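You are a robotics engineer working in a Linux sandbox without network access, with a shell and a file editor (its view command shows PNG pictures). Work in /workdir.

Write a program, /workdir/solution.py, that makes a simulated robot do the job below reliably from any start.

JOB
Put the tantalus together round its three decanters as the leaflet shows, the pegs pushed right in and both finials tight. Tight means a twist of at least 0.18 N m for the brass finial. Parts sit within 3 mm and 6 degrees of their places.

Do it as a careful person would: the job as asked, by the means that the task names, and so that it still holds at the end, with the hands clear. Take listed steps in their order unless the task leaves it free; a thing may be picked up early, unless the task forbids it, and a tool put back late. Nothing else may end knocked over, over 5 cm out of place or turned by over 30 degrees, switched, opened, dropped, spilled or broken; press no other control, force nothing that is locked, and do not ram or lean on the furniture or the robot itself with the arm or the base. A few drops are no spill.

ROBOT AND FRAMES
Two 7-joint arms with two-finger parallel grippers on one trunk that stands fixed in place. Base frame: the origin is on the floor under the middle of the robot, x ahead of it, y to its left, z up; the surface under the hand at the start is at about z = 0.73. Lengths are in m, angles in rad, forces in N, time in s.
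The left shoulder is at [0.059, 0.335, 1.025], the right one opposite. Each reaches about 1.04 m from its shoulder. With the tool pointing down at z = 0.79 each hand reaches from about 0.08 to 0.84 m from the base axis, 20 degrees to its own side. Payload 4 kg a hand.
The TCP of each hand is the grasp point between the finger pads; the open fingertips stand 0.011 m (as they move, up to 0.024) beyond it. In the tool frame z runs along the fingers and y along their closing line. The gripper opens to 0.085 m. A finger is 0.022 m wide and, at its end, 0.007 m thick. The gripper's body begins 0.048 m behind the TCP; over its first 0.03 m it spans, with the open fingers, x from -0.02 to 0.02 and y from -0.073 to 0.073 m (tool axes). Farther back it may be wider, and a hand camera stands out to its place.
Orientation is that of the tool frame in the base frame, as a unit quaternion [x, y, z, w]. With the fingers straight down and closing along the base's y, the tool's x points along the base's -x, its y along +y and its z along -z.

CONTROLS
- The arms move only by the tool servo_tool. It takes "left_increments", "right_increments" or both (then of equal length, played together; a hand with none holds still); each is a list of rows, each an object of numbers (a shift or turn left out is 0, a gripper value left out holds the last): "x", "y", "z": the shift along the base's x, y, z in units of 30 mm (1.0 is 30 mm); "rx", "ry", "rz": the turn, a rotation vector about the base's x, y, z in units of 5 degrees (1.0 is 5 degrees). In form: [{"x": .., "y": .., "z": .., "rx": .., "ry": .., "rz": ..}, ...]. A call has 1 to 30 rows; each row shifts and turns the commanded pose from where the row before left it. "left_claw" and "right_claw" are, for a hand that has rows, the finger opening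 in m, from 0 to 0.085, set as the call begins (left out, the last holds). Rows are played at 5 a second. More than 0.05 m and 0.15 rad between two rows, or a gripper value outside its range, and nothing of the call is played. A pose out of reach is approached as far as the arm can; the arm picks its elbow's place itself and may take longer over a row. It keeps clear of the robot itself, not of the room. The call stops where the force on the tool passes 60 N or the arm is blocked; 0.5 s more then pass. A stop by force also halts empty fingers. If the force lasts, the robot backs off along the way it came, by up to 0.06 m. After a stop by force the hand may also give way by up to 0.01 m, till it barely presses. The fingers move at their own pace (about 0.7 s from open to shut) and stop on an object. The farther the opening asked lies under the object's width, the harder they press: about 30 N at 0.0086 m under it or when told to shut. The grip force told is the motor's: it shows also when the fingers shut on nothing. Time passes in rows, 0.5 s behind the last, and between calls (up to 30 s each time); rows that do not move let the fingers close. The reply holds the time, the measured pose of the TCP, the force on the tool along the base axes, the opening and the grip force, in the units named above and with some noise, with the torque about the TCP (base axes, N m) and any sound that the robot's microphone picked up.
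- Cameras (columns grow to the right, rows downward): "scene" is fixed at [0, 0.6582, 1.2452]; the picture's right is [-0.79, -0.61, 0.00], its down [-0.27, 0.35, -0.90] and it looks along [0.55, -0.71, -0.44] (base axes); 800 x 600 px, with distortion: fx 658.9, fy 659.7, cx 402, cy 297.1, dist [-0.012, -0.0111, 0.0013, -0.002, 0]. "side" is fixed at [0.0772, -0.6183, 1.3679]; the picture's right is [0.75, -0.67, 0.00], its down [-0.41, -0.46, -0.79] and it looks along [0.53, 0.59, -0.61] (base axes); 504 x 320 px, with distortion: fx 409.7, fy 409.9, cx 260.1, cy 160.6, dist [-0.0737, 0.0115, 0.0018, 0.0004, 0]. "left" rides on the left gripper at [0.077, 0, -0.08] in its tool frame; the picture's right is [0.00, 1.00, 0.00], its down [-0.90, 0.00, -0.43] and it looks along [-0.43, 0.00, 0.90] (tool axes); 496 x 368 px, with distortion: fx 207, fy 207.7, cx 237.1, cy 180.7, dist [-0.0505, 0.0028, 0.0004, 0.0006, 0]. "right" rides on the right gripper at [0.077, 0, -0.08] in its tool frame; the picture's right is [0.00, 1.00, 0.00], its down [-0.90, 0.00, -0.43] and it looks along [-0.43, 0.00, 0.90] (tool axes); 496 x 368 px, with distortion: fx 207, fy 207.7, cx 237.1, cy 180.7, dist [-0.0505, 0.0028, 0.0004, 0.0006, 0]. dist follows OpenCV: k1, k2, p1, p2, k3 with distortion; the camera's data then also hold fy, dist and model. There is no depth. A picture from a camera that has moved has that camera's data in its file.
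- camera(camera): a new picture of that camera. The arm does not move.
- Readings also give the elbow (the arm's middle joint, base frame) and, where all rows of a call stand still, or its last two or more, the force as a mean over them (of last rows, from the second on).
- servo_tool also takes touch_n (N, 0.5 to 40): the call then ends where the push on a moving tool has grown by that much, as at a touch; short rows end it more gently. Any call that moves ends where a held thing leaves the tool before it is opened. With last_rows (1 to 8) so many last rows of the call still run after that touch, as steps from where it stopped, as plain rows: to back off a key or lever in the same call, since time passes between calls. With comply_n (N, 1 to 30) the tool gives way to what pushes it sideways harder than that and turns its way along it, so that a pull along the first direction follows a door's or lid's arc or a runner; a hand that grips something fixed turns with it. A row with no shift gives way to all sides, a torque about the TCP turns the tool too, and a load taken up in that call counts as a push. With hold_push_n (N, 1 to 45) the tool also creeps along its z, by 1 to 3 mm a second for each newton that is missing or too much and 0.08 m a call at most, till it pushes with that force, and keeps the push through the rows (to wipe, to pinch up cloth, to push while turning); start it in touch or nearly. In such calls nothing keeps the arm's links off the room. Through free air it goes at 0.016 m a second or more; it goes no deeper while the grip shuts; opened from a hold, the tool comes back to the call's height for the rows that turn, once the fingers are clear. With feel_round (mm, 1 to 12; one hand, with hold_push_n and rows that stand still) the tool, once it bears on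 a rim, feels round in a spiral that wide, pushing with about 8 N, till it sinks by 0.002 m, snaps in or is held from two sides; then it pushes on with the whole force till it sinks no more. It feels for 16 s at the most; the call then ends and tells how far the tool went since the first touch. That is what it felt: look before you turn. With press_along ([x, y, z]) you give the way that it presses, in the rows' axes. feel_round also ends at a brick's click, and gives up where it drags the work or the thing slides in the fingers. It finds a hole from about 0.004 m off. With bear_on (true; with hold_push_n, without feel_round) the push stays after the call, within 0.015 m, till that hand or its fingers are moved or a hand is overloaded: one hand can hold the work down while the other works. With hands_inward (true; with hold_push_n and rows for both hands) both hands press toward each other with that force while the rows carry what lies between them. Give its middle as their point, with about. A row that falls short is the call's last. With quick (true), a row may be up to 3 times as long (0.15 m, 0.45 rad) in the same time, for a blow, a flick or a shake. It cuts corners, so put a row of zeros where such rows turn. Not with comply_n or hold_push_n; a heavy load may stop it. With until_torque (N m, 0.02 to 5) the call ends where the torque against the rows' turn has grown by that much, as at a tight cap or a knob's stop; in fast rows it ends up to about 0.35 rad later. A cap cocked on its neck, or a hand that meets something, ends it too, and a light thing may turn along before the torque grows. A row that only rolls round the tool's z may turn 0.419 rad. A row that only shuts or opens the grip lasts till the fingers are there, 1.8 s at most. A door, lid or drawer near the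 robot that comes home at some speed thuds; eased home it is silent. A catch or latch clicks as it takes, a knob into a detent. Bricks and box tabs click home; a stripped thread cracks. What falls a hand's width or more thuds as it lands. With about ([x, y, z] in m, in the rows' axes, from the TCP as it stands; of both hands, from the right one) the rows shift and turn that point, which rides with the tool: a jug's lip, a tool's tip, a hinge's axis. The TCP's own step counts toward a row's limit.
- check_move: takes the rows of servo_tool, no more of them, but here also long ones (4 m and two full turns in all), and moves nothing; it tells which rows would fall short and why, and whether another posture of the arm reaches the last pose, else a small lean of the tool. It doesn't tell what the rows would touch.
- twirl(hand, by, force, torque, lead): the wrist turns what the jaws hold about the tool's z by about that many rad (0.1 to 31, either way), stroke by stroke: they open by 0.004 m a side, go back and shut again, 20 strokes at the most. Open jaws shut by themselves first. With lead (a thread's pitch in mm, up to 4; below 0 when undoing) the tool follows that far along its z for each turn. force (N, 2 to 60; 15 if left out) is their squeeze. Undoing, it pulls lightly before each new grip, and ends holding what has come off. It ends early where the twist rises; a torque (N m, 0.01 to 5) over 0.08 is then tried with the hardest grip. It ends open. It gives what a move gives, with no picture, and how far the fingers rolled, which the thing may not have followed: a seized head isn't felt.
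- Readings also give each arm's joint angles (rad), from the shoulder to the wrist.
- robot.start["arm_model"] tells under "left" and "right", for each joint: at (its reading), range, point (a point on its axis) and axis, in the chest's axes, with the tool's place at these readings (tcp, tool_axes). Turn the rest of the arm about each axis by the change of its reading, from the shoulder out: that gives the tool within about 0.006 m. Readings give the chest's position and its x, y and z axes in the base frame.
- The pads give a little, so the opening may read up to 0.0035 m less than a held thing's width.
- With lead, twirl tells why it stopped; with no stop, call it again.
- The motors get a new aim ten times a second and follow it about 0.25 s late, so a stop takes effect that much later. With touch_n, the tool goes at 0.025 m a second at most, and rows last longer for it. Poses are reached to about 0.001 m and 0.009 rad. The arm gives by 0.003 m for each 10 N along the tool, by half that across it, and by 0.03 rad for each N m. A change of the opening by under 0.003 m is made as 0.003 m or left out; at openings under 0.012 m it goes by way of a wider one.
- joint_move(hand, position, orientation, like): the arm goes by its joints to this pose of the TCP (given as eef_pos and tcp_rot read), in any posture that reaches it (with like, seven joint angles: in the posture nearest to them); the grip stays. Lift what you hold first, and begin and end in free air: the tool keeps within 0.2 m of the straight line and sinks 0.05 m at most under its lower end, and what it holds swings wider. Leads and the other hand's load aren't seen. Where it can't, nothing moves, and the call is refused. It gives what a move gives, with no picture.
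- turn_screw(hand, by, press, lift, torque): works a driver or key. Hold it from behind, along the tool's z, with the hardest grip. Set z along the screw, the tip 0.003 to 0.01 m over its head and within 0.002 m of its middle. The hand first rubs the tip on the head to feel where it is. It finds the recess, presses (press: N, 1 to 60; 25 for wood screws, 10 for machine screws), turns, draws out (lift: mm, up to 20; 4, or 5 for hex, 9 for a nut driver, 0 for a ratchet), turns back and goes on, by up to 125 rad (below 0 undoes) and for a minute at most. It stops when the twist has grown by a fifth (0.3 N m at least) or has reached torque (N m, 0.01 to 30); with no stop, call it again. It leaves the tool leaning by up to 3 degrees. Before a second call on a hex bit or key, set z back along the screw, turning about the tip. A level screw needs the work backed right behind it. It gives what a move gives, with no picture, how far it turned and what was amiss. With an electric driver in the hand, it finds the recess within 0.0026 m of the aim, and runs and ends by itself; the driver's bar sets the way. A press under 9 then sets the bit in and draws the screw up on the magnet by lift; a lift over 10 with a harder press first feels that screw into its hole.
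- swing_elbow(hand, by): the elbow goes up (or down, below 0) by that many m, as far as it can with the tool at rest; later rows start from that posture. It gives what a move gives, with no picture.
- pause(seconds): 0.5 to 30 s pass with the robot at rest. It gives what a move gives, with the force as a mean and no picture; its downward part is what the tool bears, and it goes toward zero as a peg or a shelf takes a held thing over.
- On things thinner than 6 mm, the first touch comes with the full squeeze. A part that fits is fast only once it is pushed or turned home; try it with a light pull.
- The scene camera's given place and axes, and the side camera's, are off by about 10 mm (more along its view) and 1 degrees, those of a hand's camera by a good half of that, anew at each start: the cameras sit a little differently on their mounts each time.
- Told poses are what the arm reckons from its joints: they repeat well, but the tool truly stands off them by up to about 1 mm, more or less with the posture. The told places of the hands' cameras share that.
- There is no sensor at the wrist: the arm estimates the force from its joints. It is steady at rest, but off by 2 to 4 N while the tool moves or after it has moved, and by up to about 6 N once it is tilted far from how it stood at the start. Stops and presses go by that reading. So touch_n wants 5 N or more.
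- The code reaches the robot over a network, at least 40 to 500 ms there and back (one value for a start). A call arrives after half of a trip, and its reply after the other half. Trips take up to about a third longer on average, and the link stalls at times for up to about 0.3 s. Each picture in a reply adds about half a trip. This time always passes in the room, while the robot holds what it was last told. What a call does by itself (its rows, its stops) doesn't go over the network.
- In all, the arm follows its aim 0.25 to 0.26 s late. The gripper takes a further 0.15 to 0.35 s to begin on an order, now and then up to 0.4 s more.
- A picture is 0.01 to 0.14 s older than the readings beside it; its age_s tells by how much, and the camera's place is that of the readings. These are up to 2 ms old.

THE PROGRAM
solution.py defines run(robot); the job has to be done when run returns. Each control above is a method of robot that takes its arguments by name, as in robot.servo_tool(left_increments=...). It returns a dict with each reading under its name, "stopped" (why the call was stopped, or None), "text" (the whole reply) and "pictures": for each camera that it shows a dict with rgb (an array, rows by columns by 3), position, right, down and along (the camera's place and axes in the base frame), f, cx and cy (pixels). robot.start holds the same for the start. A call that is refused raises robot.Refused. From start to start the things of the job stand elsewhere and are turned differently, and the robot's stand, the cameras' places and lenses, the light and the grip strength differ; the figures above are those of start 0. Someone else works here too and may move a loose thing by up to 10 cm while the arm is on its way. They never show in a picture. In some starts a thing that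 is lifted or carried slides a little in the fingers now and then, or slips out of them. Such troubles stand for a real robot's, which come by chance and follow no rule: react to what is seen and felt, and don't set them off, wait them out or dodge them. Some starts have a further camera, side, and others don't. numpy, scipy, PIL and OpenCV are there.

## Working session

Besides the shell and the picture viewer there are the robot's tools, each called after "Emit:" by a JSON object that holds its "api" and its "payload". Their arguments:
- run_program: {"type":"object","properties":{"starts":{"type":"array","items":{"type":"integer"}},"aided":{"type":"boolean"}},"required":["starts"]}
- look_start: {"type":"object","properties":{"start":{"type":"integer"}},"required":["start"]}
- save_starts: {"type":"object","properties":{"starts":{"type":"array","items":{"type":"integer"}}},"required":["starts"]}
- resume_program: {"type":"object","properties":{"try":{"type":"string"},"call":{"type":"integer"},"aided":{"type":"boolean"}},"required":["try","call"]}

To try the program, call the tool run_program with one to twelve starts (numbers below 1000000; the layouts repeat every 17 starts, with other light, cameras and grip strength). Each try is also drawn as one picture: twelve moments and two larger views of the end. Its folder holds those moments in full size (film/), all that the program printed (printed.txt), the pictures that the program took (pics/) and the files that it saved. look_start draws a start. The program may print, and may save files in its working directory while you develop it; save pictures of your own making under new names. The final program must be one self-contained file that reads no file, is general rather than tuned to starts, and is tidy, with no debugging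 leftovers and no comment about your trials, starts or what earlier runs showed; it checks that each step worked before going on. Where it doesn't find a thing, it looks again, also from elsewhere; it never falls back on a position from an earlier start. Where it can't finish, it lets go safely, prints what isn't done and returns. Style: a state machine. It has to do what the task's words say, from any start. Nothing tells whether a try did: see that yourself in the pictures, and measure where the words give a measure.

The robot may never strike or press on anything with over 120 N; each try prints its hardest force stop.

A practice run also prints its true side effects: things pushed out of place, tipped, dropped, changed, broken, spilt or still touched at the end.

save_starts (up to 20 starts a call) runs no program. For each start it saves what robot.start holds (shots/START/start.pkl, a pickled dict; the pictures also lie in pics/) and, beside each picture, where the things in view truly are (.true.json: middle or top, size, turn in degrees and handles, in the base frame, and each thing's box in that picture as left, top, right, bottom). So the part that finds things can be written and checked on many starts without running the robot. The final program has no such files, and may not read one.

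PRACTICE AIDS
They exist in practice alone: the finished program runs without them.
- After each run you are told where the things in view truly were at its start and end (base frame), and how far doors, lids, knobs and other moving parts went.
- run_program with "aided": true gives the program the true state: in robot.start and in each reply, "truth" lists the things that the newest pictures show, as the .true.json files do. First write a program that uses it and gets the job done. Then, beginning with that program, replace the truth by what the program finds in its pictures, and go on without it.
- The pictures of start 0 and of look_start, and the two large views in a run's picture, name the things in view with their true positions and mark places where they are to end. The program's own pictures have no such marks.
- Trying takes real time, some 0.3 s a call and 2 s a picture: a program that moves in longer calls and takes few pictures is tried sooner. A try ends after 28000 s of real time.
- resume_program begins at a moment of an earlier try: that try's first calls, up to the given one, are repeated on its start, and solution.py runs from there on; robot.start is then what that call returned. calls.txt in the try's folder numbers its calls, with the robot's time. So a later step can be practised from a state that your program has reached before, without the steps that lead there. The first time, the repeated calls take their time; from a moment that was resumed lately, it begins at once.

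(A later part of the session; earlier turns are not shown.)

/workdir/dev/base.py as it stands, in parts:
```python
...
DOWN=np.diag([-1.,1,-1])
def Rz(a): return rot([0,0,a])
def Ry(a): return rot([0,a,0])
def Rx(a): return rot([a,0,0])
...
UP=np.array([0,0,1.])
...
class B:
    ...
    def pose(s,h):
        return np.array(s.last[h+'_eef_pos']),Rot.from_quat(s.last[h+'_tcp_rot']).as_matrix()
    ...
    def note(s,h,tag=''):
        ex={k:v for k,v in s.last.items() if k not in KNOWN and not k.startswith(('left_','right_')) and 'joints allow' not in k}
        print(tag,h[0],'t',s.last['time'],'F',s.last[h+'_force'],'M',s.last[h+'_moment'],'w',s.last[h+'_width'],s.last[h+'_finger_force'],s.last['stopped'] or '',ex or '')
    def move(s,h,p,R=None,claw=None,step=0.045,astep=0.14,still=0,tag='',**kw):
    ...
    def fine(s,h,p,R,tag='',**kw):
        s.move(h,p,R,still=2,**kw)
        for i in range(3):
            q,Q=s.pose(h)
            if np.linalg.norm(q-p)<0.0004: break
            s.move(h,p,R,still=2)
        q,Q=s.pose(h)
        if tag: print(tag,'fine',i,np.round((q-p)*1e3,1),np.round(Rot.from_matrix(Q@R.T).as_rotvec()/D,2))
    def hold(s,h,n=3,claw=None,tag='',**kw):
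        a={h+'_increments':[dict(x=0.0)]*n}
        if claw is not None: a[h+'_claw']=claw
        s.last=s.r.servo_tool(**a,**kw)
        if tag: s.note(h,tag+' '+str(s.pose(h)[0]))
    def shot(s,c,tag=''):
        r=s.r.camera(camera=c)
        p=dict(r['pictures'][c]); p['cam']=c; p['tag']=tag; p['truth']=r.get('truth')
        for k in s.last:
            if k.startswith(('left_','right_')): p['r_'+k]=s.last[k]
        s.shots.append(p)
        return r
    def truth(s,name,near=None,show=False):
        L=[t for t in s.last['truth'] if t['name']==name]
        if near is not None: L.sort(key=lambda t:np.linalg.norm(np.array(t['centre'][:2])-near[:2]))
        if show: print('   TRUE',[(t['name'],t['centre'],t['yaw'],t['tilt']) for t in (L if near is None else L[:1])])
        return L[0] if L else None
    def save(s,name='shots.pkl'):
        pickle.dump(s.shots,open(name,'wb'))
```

View /workdir/view/a.png

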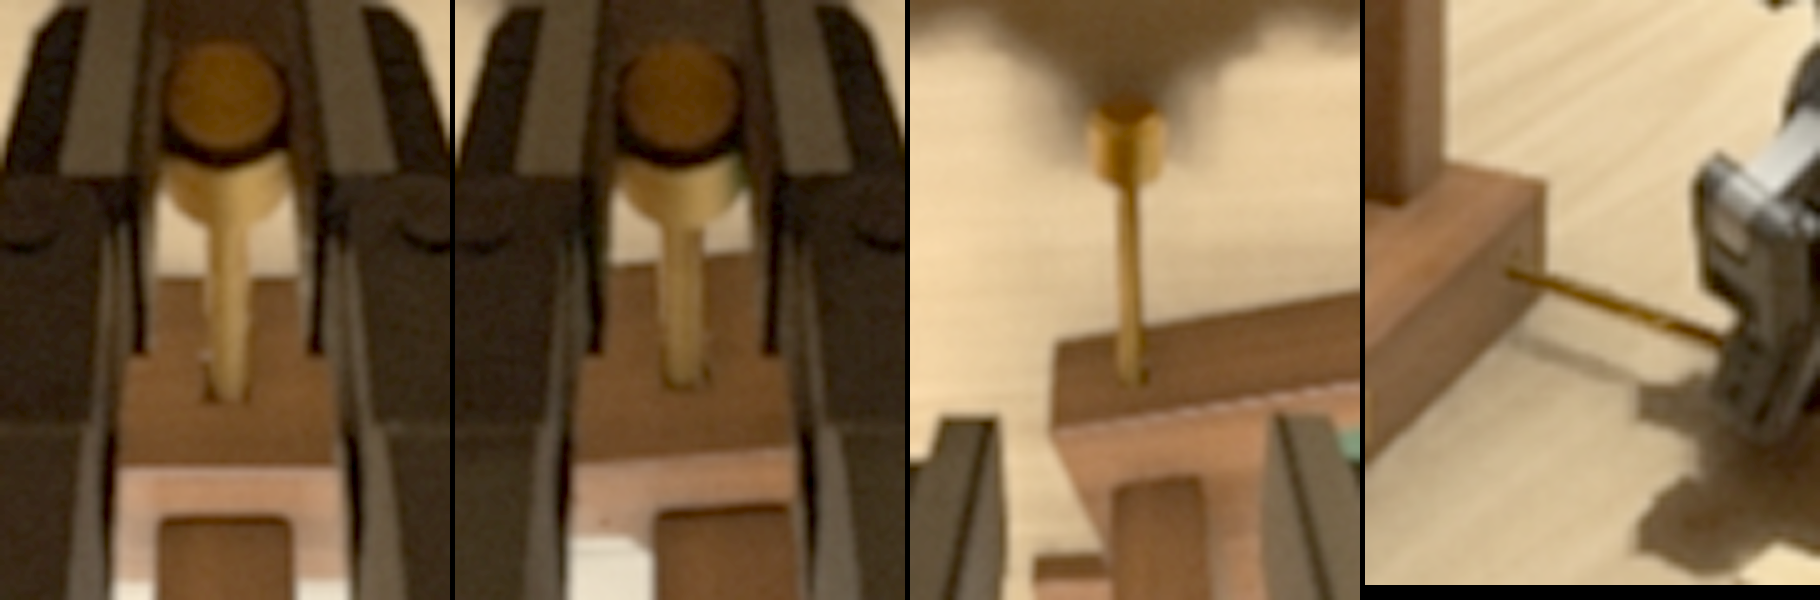

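```bash
cd /workdir; grep -n -E " 16[5-9]\.[0-9] s" runs/005_start0/calls.txt; head -3 runs/005_start0/calls.txt
cat > dev/x5.py <<'EOF'
PL=np.array([0.5277,-0.0037,0.73]); RP=Rz(-93.04*D)
def run(robot):
    b=B(robot)
    try: go(b)
    finally: b.save()
def go(b):
    h='right'; pt,Rt=b.pose(h); e=(RP@Rz(90*D))[:,0]; s=(RP@Rz(90*D))[:,1]
    hole=PL+RP@[0.128,-0.0475,0.020]
    R=Rx(-8*D)@Ry(12*D)@DOWN
    b.move('left',[0.54,0.02,1.02],R,claw=0.0); b.move('left',PL+[0.002,0,0.05],R,tag='over')
    b.move('left',PL+[0.002,0,0.02],R,touch_n=8,step=0.004,tag='touch')
    b.hold('left',10,hold_push_n=35,bear_on=True,tag='bear'); print(b.last['text'][-600:])
    pt=pt+e*0.006-s*0.0008
    b.shot(h,'at')
    for d in (-0.005,0.005,0.01,0.02,0.03,0.04,0.05,0.06,0.068,0.072,0.075):
        b.move(h,pt+e*d,Rt,touch_n=20,step=0.003,still=3,tag=f'in{d}'); print('   L',b.last['left_force'],end=''); b.truth('brass peg',hole,True)
        if b.last['stopped']: break
    b.shot(h,'in'); b.shot('scene'); b.truth('tantalus plinth',None,True)
EOF
cat dev/base.py dev/x5.py > solution.py
```

```text
136:136 165.6 s servo_tool
137:137 165.7 s camera
138:138 167.1 s servo_tool
139:139 169.5 s servo_tool
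1 3.4 s servo_tool
2 5.4 s servo_tool
3 6.4 s servo_tool
```

Emit:
{"api": "resume_program", "payload": {"try": "runs/005_start0", "call": 138, "aided": true}}

```text
start 0: the program ran to its end; ended at 196 s after 18 calls; force stops 0; side effects: tan plinth is still touched; tan peg is still touched; picture: runs/006_start0/film.png
truly, at the start (base frame, m): tantalus plinth middle [0.528, -0.004, 0.747], turned -93.0 degrees; green decanter middle [0.776, 0.291, 0.797], turned 141.0 degrees; green stopper middle [0.478, 0.292, 0.756], turned -23.0 degrees; red decanter middle [0.447, 0.221, 0.797], turned 5.0 degrees; red stopper middle [0.435, 0.129, 0.756], turned 125.0 degrees; blue decanter middle [0.587, 0.226, 0.797], turned 90.0 degrees; blue stopper middle [0.38, 0.078, 0.756], turned 15.0 degrees; locking bar middle [0.679, -0.031, 0.759], turned -90.0 degrees; end post middle [0.481, -0.217, 0.753], turned 81.0 degrees; brass peg middle [0.385, 0.018, 0.746], turned 90.0 degrees; end post middle [0.597, -0.295, 0.753], turned 86.0 degrees; brass peg middle [0.385, -0.038, 0.746], turned 90.0 degrees; brass finial middle [0.336, -0.087, 0.743], turned -168.0 degrees; brass finial middle [0.397, -0.115, 0.743], turned -85.0 degrees
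truly, at the end (base frame, m): tantalus plinth middle [0.531, -0.006, 0.747], turned -92.0 degrees; green decanter middle [0.776, 0.291, 0.797], turned 141.0 degrees; green stopper middle [0.478, 0.292, 0.756], turned -23.0 degrees; red decanter middle [0.447, 0.221, 0.797], turned 5.0 degrees; red stopper middle [0.33, -0.219, 0.756], turned 124.0 degrees; blue decanter middle [0.587, 0.226, 0.797], turned 90.0 degrees; blue stopper middle [0.38, 0.078, 0.756], turned 15.0 degrees; locking bar middle [0.679, -0.031, 0.759], turned -90.0 degrees; end post middle [0.535, 0.121, 0.842], turned 88.0 degrees; brass peg middle [0.385, 0.018, 0.746], turned 90.0 degrees; end post middle [0.527, -0.135, 0.842], turned 88.0 degrees; brass peg middle [0.503, -0.133, 0.749], turned 87.0 degrees; brass finial middle [0.38, -0.3, 0.743], turned -167.0 degrees; brass finial middle [0.45, -0.3, 0.743], turned -84.0 degrees; tantalus leaflet middle [0.816, 0.007, 0.863], turned -89.0 degrees
rce: 29.4
right_joint angles: [0.607, 0.661, -0.243, 2.347, 1.806, 0.417, 0.529]
right_elbow: [0.2738, -0.1879, 1.3579]
left joints allow a turn about the tool's z of: [1.047, -6.283]
chest position: [-0.0006, 0.0, 1.0248]
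chest axes: [[1.0, 0.0, 0.0007], [0.0, 1.0, -0.0003], [-0.0007, 0.0003, 1.0]]
in-0.005 err [0.3 0.3 0.3] [0. 0. 0.] r t 177.0 F [1.1, 0.3, -1.5] M [0.1, 0.12, -0.02] w 0.0151 29.6  
   L [-5.0, 13.6, 35.8]   TRUE [('brass peg', [0.424, -0.127, 0.751], 87.0, 90)]
in0.005 err [-1.3 -0.2 -1. ] [-0.02  0.11  0.11] r t 178.9 F [-2.4, 0.4, -1.5] M [0.37, 0.2, 0.18] w 0.0151 29.8  
   L [-5.0, 13.6, 35.8]   TRUE [('brass peg', [0.432, -0.128, 0.749], 88.0, 90)]
in0.01 err [-2.  -0.3 -0.9] [0.09 0.47 0.25] r t 180.7 F [-4.7, 0.0, -2.4] M [0.31, 0.17, 0.13] w 0.0151 29.6  
   L [-4.5, 13.2, 35.5]   TRUE [('brass peg', [0.437, -0.128, 0.749], 88.0, 90)]
in0.02 err [-0.4 -0.8  0.2] [-0.26  0.01 -0.51] r t 182.9 F [-5.5, -0.3, -1.3] M [0.09, 0.34, -0.18] w 0.0151 29.5  
   L [-0.1, 9.9, 33.1]   TRUE [('brass peg', [0.448, -0.13, 0.75], 86.0, 89)]
in0.03 err [ 0.5 -0.6  0.1] [0. 0. 0.] r t 184.9 F [-6.0, -1.6, -1.9] M [-0.01, 0.32, -0.03] w 0.0151 30.5  
   L [-0.1, 10.1, 33.1]   TRUE [('brass peg', [0.459, -0.131, 0.75], 86.0, 89)]
in0.04 err [-1.  -0.7  0. ] [0. 0. 0.] r t 186.9 F [-7.2, -1.5, -0.5] M [-0.04, 0.25, -0.06] w 0.0156 29.8  
   L [-0.1, 9.9, 33.0]   TRUE [('brass peg', [0.467, -0.131, 0.749], 86.0, 89)]
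in0.05 err [ 0.  -0.9 -0.4] [-0.12 -0.11 -0.02] r t 188.9 F [-7.1, -3.0, -0.2] M [-0.05, 0.17, 0.01] w 0.0151 29.6  
   L [-0.1, 9.9, 33.0]   TRUE [('brass peg', [0.479, -0.132, 0.749], 86.0, 89)]
in0.06 err [-1.3 -1.   0.1] [-0.22  0.12 -0.04] r t 190.8 F [-9.5, -5.4, -0.9] M [0.07, 0.26, 0.08] w 0.0151 29.5  
   L [-0.1, 9.9, 32.9]   TRUE [('brass peg', [0.487, -0.133, 0.749], 86.0, 88)]
in0.068 err [ 0.3 -1.3 -0.3] [-0.02  0.    0.11] r t 192.8 F [-10.0, -6.2, 0.3] M [0.0, 0.13, -0.02] w 0.0151 29.9  
   L [0.0, 10.0, 32.9]   TRUE [('brass peg', [0.497, -0.133, 0.749], 86.0, 89)]
in0.072 err [-0.9 -1.4 -0.2] [-0.21 -0.11 -0.15] r t 194.4 F [-10.8, -8.9, 0.0] M [-0.2, 0.09, 0.02] w 0.0151 29.6  
   L [-0.1, 10.0, 32.8]   TRUE [('brass peg', [0.499, -0.133, 0.749], 86.0, 89)]
in0.075 err [-0.5 -1.5 -0.3] [ 0.14  0.11 -0.09] r t 196.0 F [-10.4, -10.2, -0.5] M [0.01, 0.41, 0.05] w 0.0151 29.8  
   L [-0.1, 10.0, 33.0]   TRUE [('brass peg', [0.503, -0.133, 0.749], 87.0, 88)]
   TRUE [('tantalus plinth', [0.531, -0.006, 0.747], -92.0, 0)]
```

```bash
cd /workdir; cat runs/006_start0/printed.txt | cut -c1-330
```

```text
over err [-0.6 -0.5  0.7] [-0.2  -0.26 -0.04] l t 171.6 F [1.4, 0.8, 0.5] M [-0.19, 0.03, -0.06] w 0.0 24.2  
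touch err [-0.7  0.3 25.8] [-0.18 -0.25  0.07] l t 172.9 F [0.7, 1.9, 2.4] M [-0.27, -0.08, -0.06] w 0.0 24.1 stopped in row 4 (left hand): the force on the tool changed by as much as was asked; the commanded pose now lies on the row's line, as far along as the tool got {'stopped in row 4 (left hand)': "the force on the tool cha
bear [ 0.5285 -0.0036  0.7752] l t 175.5 F [-5.0, 13.7, 35.9] M [0.02, -0.14, 0.02] w 0.0 24.3  
1.175, -0.915, 1.201, 0.658, 1.164, 2.208]
left_elbow: [0.4441, 0.2931, 1.1918]
right_eef_pos: [0.375, -0.1236, 0.7609]
right_tcp_rot: [0.027, 0.984, -0.004, 0.175]
right_force: [0.4, 0.6, -1.3]
right_mean force: [0.39, 0.6, -1.3]
right_moment: [-0.05, 0.22, 0.07]
right_width: 0.0151
right_finger_force: 29.4
right_joint angles: [0.607, 0.661, -0.243, 2.347, 1.806, 0.417, 0.529]
right_elbow: [0.2738, -0.1879, 1.3579]
left joints allow a turn about the tool's z of: [1.047, -6.283]
chest position: [-0.0006, 0.0, 1.0248]
chest axes: [[1.0, 0.0, 0.0007], [0.0, 1.0, -0.0003], [-0.0007, 0.0003, 1.0]]
in-0.005 err [0.3 0.3 0.3] [0. 0. 0.] r t 177.0 F [1.1, 0.3, -1.5] M [0.1, 0.12, -0.02] w 0.0151 29.6  
   L [-5.0, 13.6, 35.8]   TRUE [('brass peg', [0.424, -0.127, 0.751], 87.0, 90)]
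in0.005 err [-1.3 -0.2 -1. ] [-0.02  0.11  0.11] r t 178.9 F [-2.4, 0.4, -1.5] M [0.37, 0.2, 0.18] w 0.0151 29.8  
   L [-5.0, 13.6, 35.8]   TRUE [('brass peg', [0.432, -0.128, 0.749], 88.0, 90)]
in0.01 err [-2.  -0.3 -0.9] [0.09 0.47 0.25] r t 180.7 F [-4.7, 0.0, -2.4] M [0.31, 0.17, 0.13] w 0.0151 29.6  
   L [-4.5, 13.2, 35.5]   TRUE [('brass peg', [0.437, -0.128, 0.749], 88.0, 90)]
in0.02 err [-0.4 -0.8  0.2] [-0.26  0.01 -0.51] r t 182.9 F [-5.5, -0.3, -1.3] M [0.09, 0.34, -0.18] w 0.0151 29.5  
   L [-0.1, 9.9, 33.1]   TRUE [('brass peg', [0.448, -0.13, 0.75], 86.0, 89)]
in0.03 err [ 0.5 -0.6  0.1] [0. 0. 0.] r t 184.9 F [-6.0, -1.6, -1.9] M [-0.01, 0.32, -0.03] w 0.0151 30.5  
   L [-0.1, 10.1, 33.1]   TRUE [('brass peg', [0.459, -0.131, 0.75], 86.0, 89)]
in0.04 err [-1.  -0.7  0. ] [0. 0. 0.] r t 186.9 F [-7.2, -1.5, -0.5] M [-0.04, 0.25, -0.06] w 0.0156 29.8  
   L [-0.1, 9.9, 33.0]   TRUE [('brass peg', [0.467, -0.131, 0.749], 86.0, 89)]
in0.05 err [ 0.  -0.9 -0.4] [-0.12 -0.11 -0.02] r t 188.9 F [-7.1, -3.0, -0.2] M [-0.05, 0.17, 0.01] w 0.0151 29.6  
   L [-0.1, 9.9, 33.0]   TRUE [('brass peg', [0.479, -0.132, 0.749], 86.0, 89)]
in0.06 err [-1.3 -1.   0.1] [-0.22  0.12 -0.04] r t 190.8 F [-9.5, -5.4, -0.9] M [0.07, 0.26, 0.08] w 0.0151 29.5  
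   L [-0.1, 9.9, 32.9]   TRUE [('brass peg', [0.487, -0.133, 0.749], 86.0, 88)]
in0.068 err [ 0.3 -1.3 -0.3] [-0.02  0.    0.11] r t 192.8 F [-10.0, -6.2, 0.3] M [0.0, 0.13, -0.02] w 0.0151 29.9  
   L [0.0, 10.0, 32.9]   TRUE [('brass peg', [0.497, -0.133, 0.749], 86.0, 89)]
in0.072 err [-0.9 -1.4 -0.2] [-0.21 -0.11 -0.15] r t 194.4 F [-10.8, -8.9, 0.0] M [-0.2, 0.09, 0.02] w 0.0151 29.6  
   L [-0.1, 10.0, 32.8]   TRUE [('brass peg', [0.499, -0.133, 0.749], 86.0, 89)]
in0.075 err [-0.5 -1.5 -0.3] [ 0.14  0.11 -0.09] r t 196.0 F [-10.4, -10.2, -0.5] M [0.01, 0.41, 0.05] w 0.0151 29.8  
   L [-0.1, 10.0, 33.0]   TRUE [('brass peg', [0.503, -0.133, 0.749], 87.0, 88)]
   TRUE [('tantalus plinth', [0.531, -0.006, 0.747], -92.0, 0)]
```

```bash
cd /workdir
sed -i "s/s.last\['stopped'\] or '',ex or '')/(s.last['stopped'] or '')[:70],{k:v for k,v in ex.items() if not k.startswith('stopped')} or '')/" dev/base.py
cat > dev/x6.py <<'EOF'
def run(robot):
    b=B(robot)
    try: go(b)
    finally: b.save()
def plinth(b):
    P=[t for t in b.last['truth'] if t['name']=='end post']; P.sort(key=lambda t:-t['centre'][1])
    t=b.truth('tantalus plinth',None,True); d=np.array(P[1]['centre'])-P[0]['centre']
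    yaw=0.5*(np.arctan2(d[1],d[0])+t['yaw']*D)
    return np.r_[t['centre'][:2],0.73],Rz(yaw)
def rel(b,name,near):
    PL,RP=plinth(b); t=b.truth(name,near); print('   REL',name,np.round(RP.T@(t['centre']-PL)*1e3,1),t['yaw'],t['tilt'])
def go(b):
    h='right'; pt,Rt=b.pose(h); e=Rz(-2.5*D)[:,0]
    b.move(h,pt+e*0.008,Rt,touch_n=8,step=0.002,still=2,tag='home'); rel(b,'brass peg',pt)
    b.hold(h,4,claw=0.03); b.move(h,b.pose(h)[0]-e*0.03,Rt); b.move(h,b.pose(h)[0]+UP*0.25,Rt)
    p,R=b.pose('left'); b.move('left',p+UP*0.25,R); b.move('left',[0.4,0.35,1.03],DOWN); rel(b,'brass peg',pt)
    # bar aside
    R=Rz(-90*D)@DOWN; c=np.array(b.truth('locking bar',None,True)['centre']); g=np.r_[c[:2],0.788]
    b.move(h,[0.5,-0.1,1.0],R,claw=0.04); b.move(h,np.r_[c[:2],0.99],R); b.move(h,g+UP*0.06,R); b.shot(h,'bar'); b.fine(h,g,R); b.hold(h,5,claw=0.0,tag='bar shut'); b.shot(h,'bar')
    b.move(h,g+UP*0.23,R,tag='bar up'); b.truth('locking bar',None,True); b.shot(h,'bar')
    t=np.array([0.60,-0.43,0.788]); b.move(h,t+UP*0.23,R); b.move(h,t+UP*0.008,R); b.move(h,t-UP*0.003,R,touch_n=6,step=0.003,tag='down'); b.hold(h,4,claw=0.04); b.move(h,t+UP*0.22,R)
    # shift the plinth
    PL,RP=plinth(b); Y=RP@Rz(90*D); R=Y@DOWN; g=PL+RP@[0.036,0,0.034+0.012]
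    b.move(h,g+UP*0.22,R,claw=0.035); b.move(h,g+UP*0.04,R); b.shot(h,'web'); b.fine(h,g,R); b.hold(h,5,claw=0.0,tag='web shut')
    b.move(h,g+[0.01,-0.07,0],DOWN,step=0.01,astep=0.02,tag='drag'); b.hold(h,4,claw=0.035); g=b.pose(h)[0]; b.move(h,g+UP*0.22,DOWN); PL,RP=plinth(b); b.shot(h,'web')
    # left peg: left pushes, right is the backstop
    Y=RP@Rz(90*D); e=Y[:,0]
    R=Y@Rx(35*D)@Rz(-180*D)@DOWN; g=PL+RP@[-0.122,0.0475+0.012,0.017]-R[:,2]*0.012
    b.move(h,[0.6,-0.1,1.0],Rz(-100*D)@DOWN,claw=0.0); b.move(h,g+e*0.02+UP*0.22,R); b.move(h,g+e*0.02,R); b.fine(h,g,R,tag='stop'); b.shot('scene')
    h='left'; near=[0.385,0.018]; R=Ry(-20*D)@DOWN
    for dz in (0.2,0.06):
        t=b.truth('brass peg',np.array(near),True); c=np.array(t['centre'])+[0,0,0.0003]
        end=c-[0.044,0,0]; g=end-R[:,2]*0.0115
        b.move(h,g+UP*dz,R,claw=0.03); b.shot(h,'pre')
    b.fine(h,g,R,tag='grasp'); b.hold(h,5,claw=0.0,tag='shut'); b.shot(h,'shut')
    g,R=b.pose(h); prel=R.T@(end+[0.088,0,0]-g)
    b.move(h,g+UP*0.09,R); Rt=Y@R
    hole=PL+RP@[-0.128,-0.0475,0.020]; pt=hole-Rt@prel
    b.move(h,pt-e*0.006+UP*0.09,Rt); b.move(h,pt-e*0.006,Rt,touch_n=10,step=0.01);  b.fine(h,pt-e*0.006,Rt,tag='at'); b.shot(h,'at'); rel(b,'brass peg',hole); b.hold(h,3,tag='free')
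    for d in (0.01,0.03,0.05,0.068,0.074,0.08):
        b.move(h,pt+e*d,Rt,touch_n=15,step=0.003,still=3,tag=f'in{d}'); print('   R',b.last['right_force'],end=''); rel(b,'brass peg',hole)
        if b.last['stopped']: break
    b.shot(h,'in'); b.shot('scene')
    b.hold(h,4,claw=0.03); b.move(h,b.pose(h)[0]-e*0.03,Rt); b.move(h,b.pose(h)[0]+UP*0.2,Rt); rel(b,'brass peg',hole)
    h='right'; p,R=b.pose(h); b.move(h,p+e*0.02,R); b.move(h,p+e*0.02+UP*0.22,R); b.move(h,[0.6,-0.2,1.0],Rz(-100*D)@DOWN); b.move(h,[0.45,-0.35,1.0],DOWN); rel(b,'brass peg',hole)
EOF
cat dev/base.py dev/x6.py > solution.py; tail -1 runs/006_start0/calls.txt
```

```text
156 196.2 s camera
```

Emit:
{"api": "resume_program", "payload": {"try": "runs/006_start0", "call": 154, "aided": true}}

```text
start 0: the program ran to its end; ended at 307 s after 69 calls; force stops 1, the hardest at 72 N; side effects: none; picture: runs/007_start0/film.png
truly, at the start (base frame, m): tantalus plinth middle [0.528, -0.004, 0.747], turned -93.0 degrees; green decanter middle [0.776, 0.291, 0.797], turned 141.0 degrees; green stopper middle [0.478, 0.292, 0.756], turned -23.0 degrees; red decanter middle [0.447, 0.221, 0.797], turned 5.0 degrees; red stopper middle [0.435, 0.129, 0.756], turned 125.0 degrees; blue decanter middle [0.587, 0.226, 0.797], turned 90.0 degrees; blue stopper middle [0.38, 0.078, 0.756], turned 15.0 degrees; locking bar middle [0.679, -0.031, 0.759], turned -90.0 degrees; end post middle [0.481, -0.217, 0.753], turned 81.0 degrees; brass peg middle [0.385, 0.018, 0.746], turned 90.0 degrees; end post middle [0.597, -0.295, 0.753], turned 86.0 degrees; brass peg middle [0.385, -0.038, 0.746], turned 90.0 degrees; brass finial middle [0.336, -0.087, 0.743], turned -168.0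 degrees; brass finial middle [0.397, -0.115, 0.743], turned -85.0 degrees
truly, at the end (base frame, m): tantalus plinth middle [0.543, -0.075, 0.747], turned -90.0 degrees; green decanter middle [0.776, 0.291, 0.797], turned 141.0 degrees; green stopper middle [0.478, 0.292, 0.756], turned -23.0 degrees; red decanter middle [0.447, 0.221, 0.797], turned 5.0 degrees; red stopper middle [0.33, -0.219, 0.756], turned 124.0 degrees; blue decanter middle [0.587, 0.226, 0.797], turned 90.0 degrees; blue stopper middle [0.363, 0.093, 0.743], turned -26.0 degrees; locking bar middle [0.598, -0.43, 0.759], turned -90.0 degrees; end post middle [0.542, 0.053, 0.842], turned 90.0 degrees; brass peg middle [0.45, 0.056, 0.736], turned 89.0 degrees; end post middle [0.544, -0.203, 0.842], turned 91.0 degrees; brass peg middle [0.519, -0.203, 0.749], turned 90.0 degrees; brass finial middle [0.38, -0.3, 0.743], turned -167.0 degrees; brass finial middle [0.45, -0.3, 0.743], turned -84.0 degrees
 bar', [0.677, -0.031, 0.954], -90.0, 1)]
down err [-0.2 -0.8  2.9] [ 0.08  0.57 -0.16] r t 233.8 F [0.0, -0.6, 3.7] M [0.22, -0.06, 0.0] w 0.0115 30.1  
 err [-0.4  0.  -3.5] [ 0.08 -0.24 -0.08] r t 238.7 F [1.0, -0.3, -0.6] M [0.15, 0.12, 0.08] w 0.0396 0.0  
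   TRUE [('tantalus plinth', [0.534, -0.006, 0.747], -90.0, 0)]
web shut [ 0.5337 -0.0419  0.7763] r t 248.4 F [-0.7, -2.5, -0.8] M [0.19, 0.27, 0.0] w 0.0115 29.9  
drag err [1.1 1.1 0. ] [ 0.11  0.   -0.11] r t 250.6 F [1.3, 2.8, 0.2] M [0.15, 0.09, 0.18] w 0.0115 29.3  
   TRUE [('tantalus plinth', [0.545, -0.075, 0.747], -90.0, 0)]
stop fine 2 [-0.2 -1.  -1.1] [-0.31 -0.26 -0.21]
   TRUE [('brass peg', [0.385, 0.018, 0.746], 90.0, 90)]
   TRUE [('brass peg', [0.385, 0.018, 0.746], 90.0, 90)]
grasp fine 2 [ 0.  -0.4 -0.5] [-0.42 -0.04  0.39]
shut [0.3372 0.0175 0.7567] l t 279.1 F [0.7, -0.5, 0.3] M [0.08, 0.05, 0.0] w 0.0151 29.5  
 err [-0.   1.3  8.4] [0.7  0.   0.12] l t 285.5 F [-0.6, 1.7, 3.9] M [0.11, -0.02, -0.13] w 0.0151 29.7 stopped in row 10 (left hand): the force on the tool changed by as muc 
 err [1.6 1.2 7.6] [ 0.42 -0.25 -0.28] l t 286.7 F [2.2, 6.7, 17.9] M [0.55, 0.12, 0.02] w 0.0151 29.5  
 err [1.8 1.3 7.3] [ 0.25 -0.13  0.04] l t 287.9 F [2.0, 12.0, 36.5] M [0.6, 0.33, -0.11] w 0.0151 30.3  
 err [1.8 1.4 7.2] [-0.38 -0.13  0.28] l t 289.1 F [2.2, 15.6, 51.6] M [0.64, 0.5, -0.15] w 0.0151 29.7  
 err [1.6 1.7 7.4] [-0.26 -0.47  0.3 ] l t 289.9 F [0.1, 0.0, 1.2] M [0.08, -0.1, -0.09] w 0.0151 29.8 stopped in row 2 (left hand): the force on the tool passed its limit a {'stops so far': '1, the hardest at 72 N'}
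at fine 2 [1.6 1.7 7.4] [-0.26 -0.47  0.3 ]
   TRUE [('tantalus plinth', [0.543, -0.075, 0.747], -90.0, 0)]
   REL brass peg [-130.4  -92.5   28. ] 91.0 90
free [0.402  0.0545 0.7678] l t 291.2 F [-1.0, 0.9, 0.2] M [0.14, -0.23, -0.06] w 0.0151 29.1  {'stops so far': '1, the hardest at 72 N'}
in0.01 err [-13.    1.7   7.6] [ 0.   -0.36  0.11] l t 292.6 F [-0.3, -0.2, 2.1] M [0.21, -0.03, -0.03] w 0.0151 29.8 stopped in row 4 (left hand): the force on the tool changed by as much {'stops so far': '1, the hardest at 72 N'}
   R [-1.3, 2.1, 0.1]   TRUE [('tantalus plinth', [0.543, -0.075, 0.747], -90.0, 0)]
   REL brass peg [-130.2  -91.7   28. ] 91.0 90
   TRUE [('tantalus plinth', [0.543, -0.075, 0.747], -90.0, 0)]
   REL brass peg [-131.4  -92.5    6. ] 89.0 86
   TRUE [('tantalus plinth', [0.543, -0.075, 0.747], -90.0, 0)]
   REL brass peg [-131.4  -92.5    6. ] 89.0 86
```

```bash
cd /workdir; cat runs/007_start0/printed.txt | grep -v "TRUE \[('brass" | cut -c1-170 | head -32
```

```text
home err [-1.8 -0.9  0.3] [-0.24  0.14  0.08] r t 198.0 F [-14.2, -12.4, 1.3] M [0.13, 0.39, 0.1] w 0.0151 29.5  
   TRUE [('tantalus plinth', [0.535, -0.006, 0.747], -91.0, 0)]
   REL brass peg [128.4 -24.1  19. ] 88.0 88
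 err [3.2 2.2 2.4] [ 0.43 -0.82  0.08] r t 200.6 F [0.7, -0.7, 0.6] M [0.12, 0.07, 0.17] w 0.03 0.1  
 err [-10.5  -1.4 -22.4] [ 0.29  2.03 -0.64] l t 206.0 F [0.2, 1.3, 1.6] M [-0.17, -0.21, -0.11] w 0.0 24.2  
   TRUE [('tantalus plinth', [0.534, -0.006, 0.747], -90.0, 0)]
   REL brass peg [128.1 -25.5  19. ] 88.0 91
   TRUE [('locking bar', [0.679, -0.031, 0.759], -90.0, 0)]
 err [-2.9 -0.9 -0.2] [ 0.24 -0.57  0.16] r t 216.5 F [1.4, 0.2, -1.2] M [0.17, 0.25, -0.02] w 0.04 0.0  
bar shut [ 0.6795 -0.0312  0.7879] r t 225.5 F [-0.4, -0.1, -0.4] M [0.22, 0.27, -0.03] w 0.0115 30.0  
bar up err [ -1.6  -0.5 -35.3] [ 0.   -0.16 -0.  ] r t 227.6 F [0.6, 0.6, -2.5] M [0.03, 0.19, 0.11] w 0.0115 29.7  {'right hand out of reach, approached as far as the ar
   TRUE [('locking bar', [0.677, -0.031, 0.954], -90.0, 1)]
down err [-0.2 -0.8  2.9] [ 0.08  0.57 -0.16] r t 233.8 F [0.0, -0.6, 3.7] M [0.22, -0.06, 0.0] w 0.0115 30.1  
 err [-0.4  0.  -3.5] [ 0.08 -0.24 -0.08] r t 238.7 F [1.0, -0.3, -0.6] M [0.15, 0.12, 0.08] w 0.0396 0.0  
   TRUE [('tantalus plinth', [0.534, -0.006, 0.747], -90.0, 0)]
web shut [ 0.5337 -0.0419  0.7763] r t 248.4 F [-0.7, -2.5, -0.8] M [0.19, 0.27, 0.0] w 0.0115 29.9  
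drag err [1.1 1.1 0. ] [ 0.11  0.   -0.11] r t 250.6 F [1.3, 2.8, 0.2] M [0.15, 0.09, 0.18] w 0.0115 29.3  
   TRUE [('tantalus plinth', [0.545, -0.075, 0.747], -90.0, 0)]
stop fine 2 [-0.2 -1.  -1.1] [-0.31 -0.26 -0.21]
grasp fine 2 [ 0.  -0.4 -0.5] [-0.42 -0.04  0.39]
shut [0.3372 0.0175 0.7567] l t 279.1 F [0.7, -0.5, 0.3] M [0.08, 0.05, 0.0] w 0.0151 29.5  
 err [-0.   1.3  8.4] [0.7  0.   0.12] l t 285.5 F [-0.6, 1.7, 3.9] M [0.11, -0.02, -0.13] w 0.0151 29.7 stopped in row 10 (left hand): the force on the tool changed by a
 err [1.6 1.2 7.6] [ 0.42 -0.25 -0.28] l t 286.7 F [2.2, 6.7, 17.9] M [0.55, 0.12, 0.02] w 0.0151 29.5  
 err [1.8 1.3 7.3] [ 0.25 -0.13  0.04] l t 287.9 F [2.0, 12.0, 36.5] M [0.6, 0.33, -0.11] w 0.0151 30.3  
 err [1.8 1.4 7.2] [-0.38 -0.13  0.28] l t 289.1 F [2.2, 15.6, 51.6] M [0.64, 0.5, -0.15] w 0.0151 29.7  
 err [1.6 1.7 7.4] [-0.26 -0.47  0.3 ] l t 289.9 F [0.1, 0.0, 1.2] M [0.08, -0.1, -0.09] w 0.0151 29.8 stopped in row 2 (left hand): the force on the tool passed its limi
at fine 2 [1.6 1.7 7.4] [-0.26 -0.47  0.3 ]
   TRUE [('tantalus plinth', [0.543, -0.075, 0.747], -90.0, 0)]
   REL brass peg [-130.4  -92.5   28. ] 91.0 90
free [0.402  0.0545 0.7678] l t 291.2 F [-1.0, 0.9, 0.2] M [0.14, -0.23, -0.06] w 0.0151 29.1  {'stops so far': '1, the hardest at 72 N'}
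in0.01 err [-13.    1.7   7.6] [ 0.   -0.36  0.11] l t 292.6 F [-0.3, -0.2, 2.1] M [0.21, -0.03, -0.03] w 0.0151 29.8 stopped in row 4 (left hand): the force on the tool 
   R [-1.3, 2.1, 0.1]   TRUE [('tantalus plinth', [0.543, -0.075, 0.747], -90.0, 0)]
```

```bash
cd /workdir && ls dev runs && cat dev/base.py
```

```text
dev:
base.py
geo.py
ld.py
m1.py
m2.py
mont.py
x1.py
x2.py
x3.py
x4.py
x5.py
x6.py
x_plinth.pkl

runs:
002_start0
003_start0
004_start0
005_start0
006_start0
007_start0
import numpy as np, pickle, os, sys, time
from scipy.spatial.transform import Rotation as Rot
def rot(v): return Rot.from_rotvec(v).as_matrix()
DOWN=np.diag([-1.,1,-1])
def Rz(a): return rot([0,0,a])
def Ry(a): return rot([0,a,0])
def Rx(a): return rot([a,0,0])
D=np.pi/180
UP=np.array([0,0,1.])
np.set_printoptions(suppress=True,precision=4,linewidth=200)
KNOWN=('time','stopped','text','truth','pictures','chest position','chest axes')
class B:
    def __init__(s,robot):
        s.r=robot; s.last=robot.start; s.shots=[]; s.v=True
    def pose(s,h):
        return np.array(s.last[h+'_eef_pos']),Rot.from_quat(s.last[h+'_tcp_rot']).as_matrix()
    def rows(s,h,p,R,step=0.045,astep=0.14):
        p0,R0=s.pose(h)
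        dp=np.array(p)-p0; dr=Rot.from_matrix(R@R0.T).as_rotvec()
        n=int(max(1,np.ceil(np.linalg.norm(dp)/step),np.ceil(np.linalg.norm(dr)/astep)))
        a=dp/n/0.03; b=dr/n/(5*D)
        return [dict(x=a[0],y=a[1],z=a[2],rx=b[0],ry=b[1],rz=b[2]) for _ in range(n)]
    def note(s,h,tag=''):
        ex={k:v for k,v in s.last.items() if k not in KNOWN and not k.startswith(('left_','right_')) and 'joints allow' not in k}
        print(tag,h[0],'t',s.last['time'],'F',s.last[h+'_force'],'M',s.last[h+'_moment'],'w',s.last[h+'_width'],s.last[h+'_finger_force'],(s.last['stopped'] or '')[:70],{k:v for k,v in ex.items() if not k.startswith('stopped')} or '')
    def move(s,h,p,R=None,claw=None,step=0.045,astep=0.14,still=0,tag='',**kw):
        if R is None: R=s.pose(h)[1]
        rows=s.rows(h,p,R,step,astep)+[dict(x=0.0)]*still
        while rows:
            a={h+'_increments':[{k:float(v) for k,v in r.items()} for r in rows[:30]]}
            if claw is not None: a[h+'_claw']=claw
            s.last=s.r.servo_tool(**a,**kw); rows=rows[30:]
            if s.last['stopped']: break
        q,Q=s.pose(h); e=Rot.from_matrix(Q@R.T).as_rotvec()/D
        if tag or s.last['stopped'] or np.linalg.norm(q-p)>0.003 or np.linalg.norm(e)>1.5: s.note(h,f'{tag} err {np.round((q-p)*1e3,1)} {np.round(e,2)}')
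        return s.last
    def fine(s,h,p,R,tag='',**kw):
        s.move(h,p,R,still=2,**kw)
        for i in range(3):
            q,Q=s.pose(h)
            if np.linalg.norm(q-p)<0.0004: break
            s.move(h,p,R,still=2)
        q,Q=s.pose(h)
        if tag: print(tag,'fine',i,np.round((q-p)*1e3,1),np.round(Rot.from_matrix(Q@R.T).as_rotvec()/D,2))
    def hold(s,h,n=3,claw=None,tag='',**kw):
        a={h+'_increments':[dict(x=0.0)]*n}
        if claw is not None: a[h+'_claw']=claw
        s.last=s.r.servo_tool(**a,**kw)
        if tag: s.note(h,tag+' '+str(s.pose(h)[0]))
    def shot(s,c,tag=''):
        r=s.r.camera(camera=c)
        p=dict(r['pictures'][c]); p['cam']=c; p['tag']=tag; p['truth']=r.get('truth')
        for k in s.last:
            if k.startswith(('left_','right_')): p['r_'+k]=s.last[k]
        s.shots.append(p)
        return r
    def truth(s,name,near=None,show=False):
        L=[t for t in s.last['truth'] if t['name']==name]
        if near is not None: L.sort(key=lambda t:np.linalg.norm(np.array(t['centre'][:2])-near[:2]))
        if show: print('   TRUE',[(t['name'],t['centre'],t['yaw'],t['tilt']) for t in (L if near is None else L[:1])])
        return L[0] if L else None
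    def save(s,name='shots.pkl'):
        pickle.dump(s.shots,open(name,'wb'))
```

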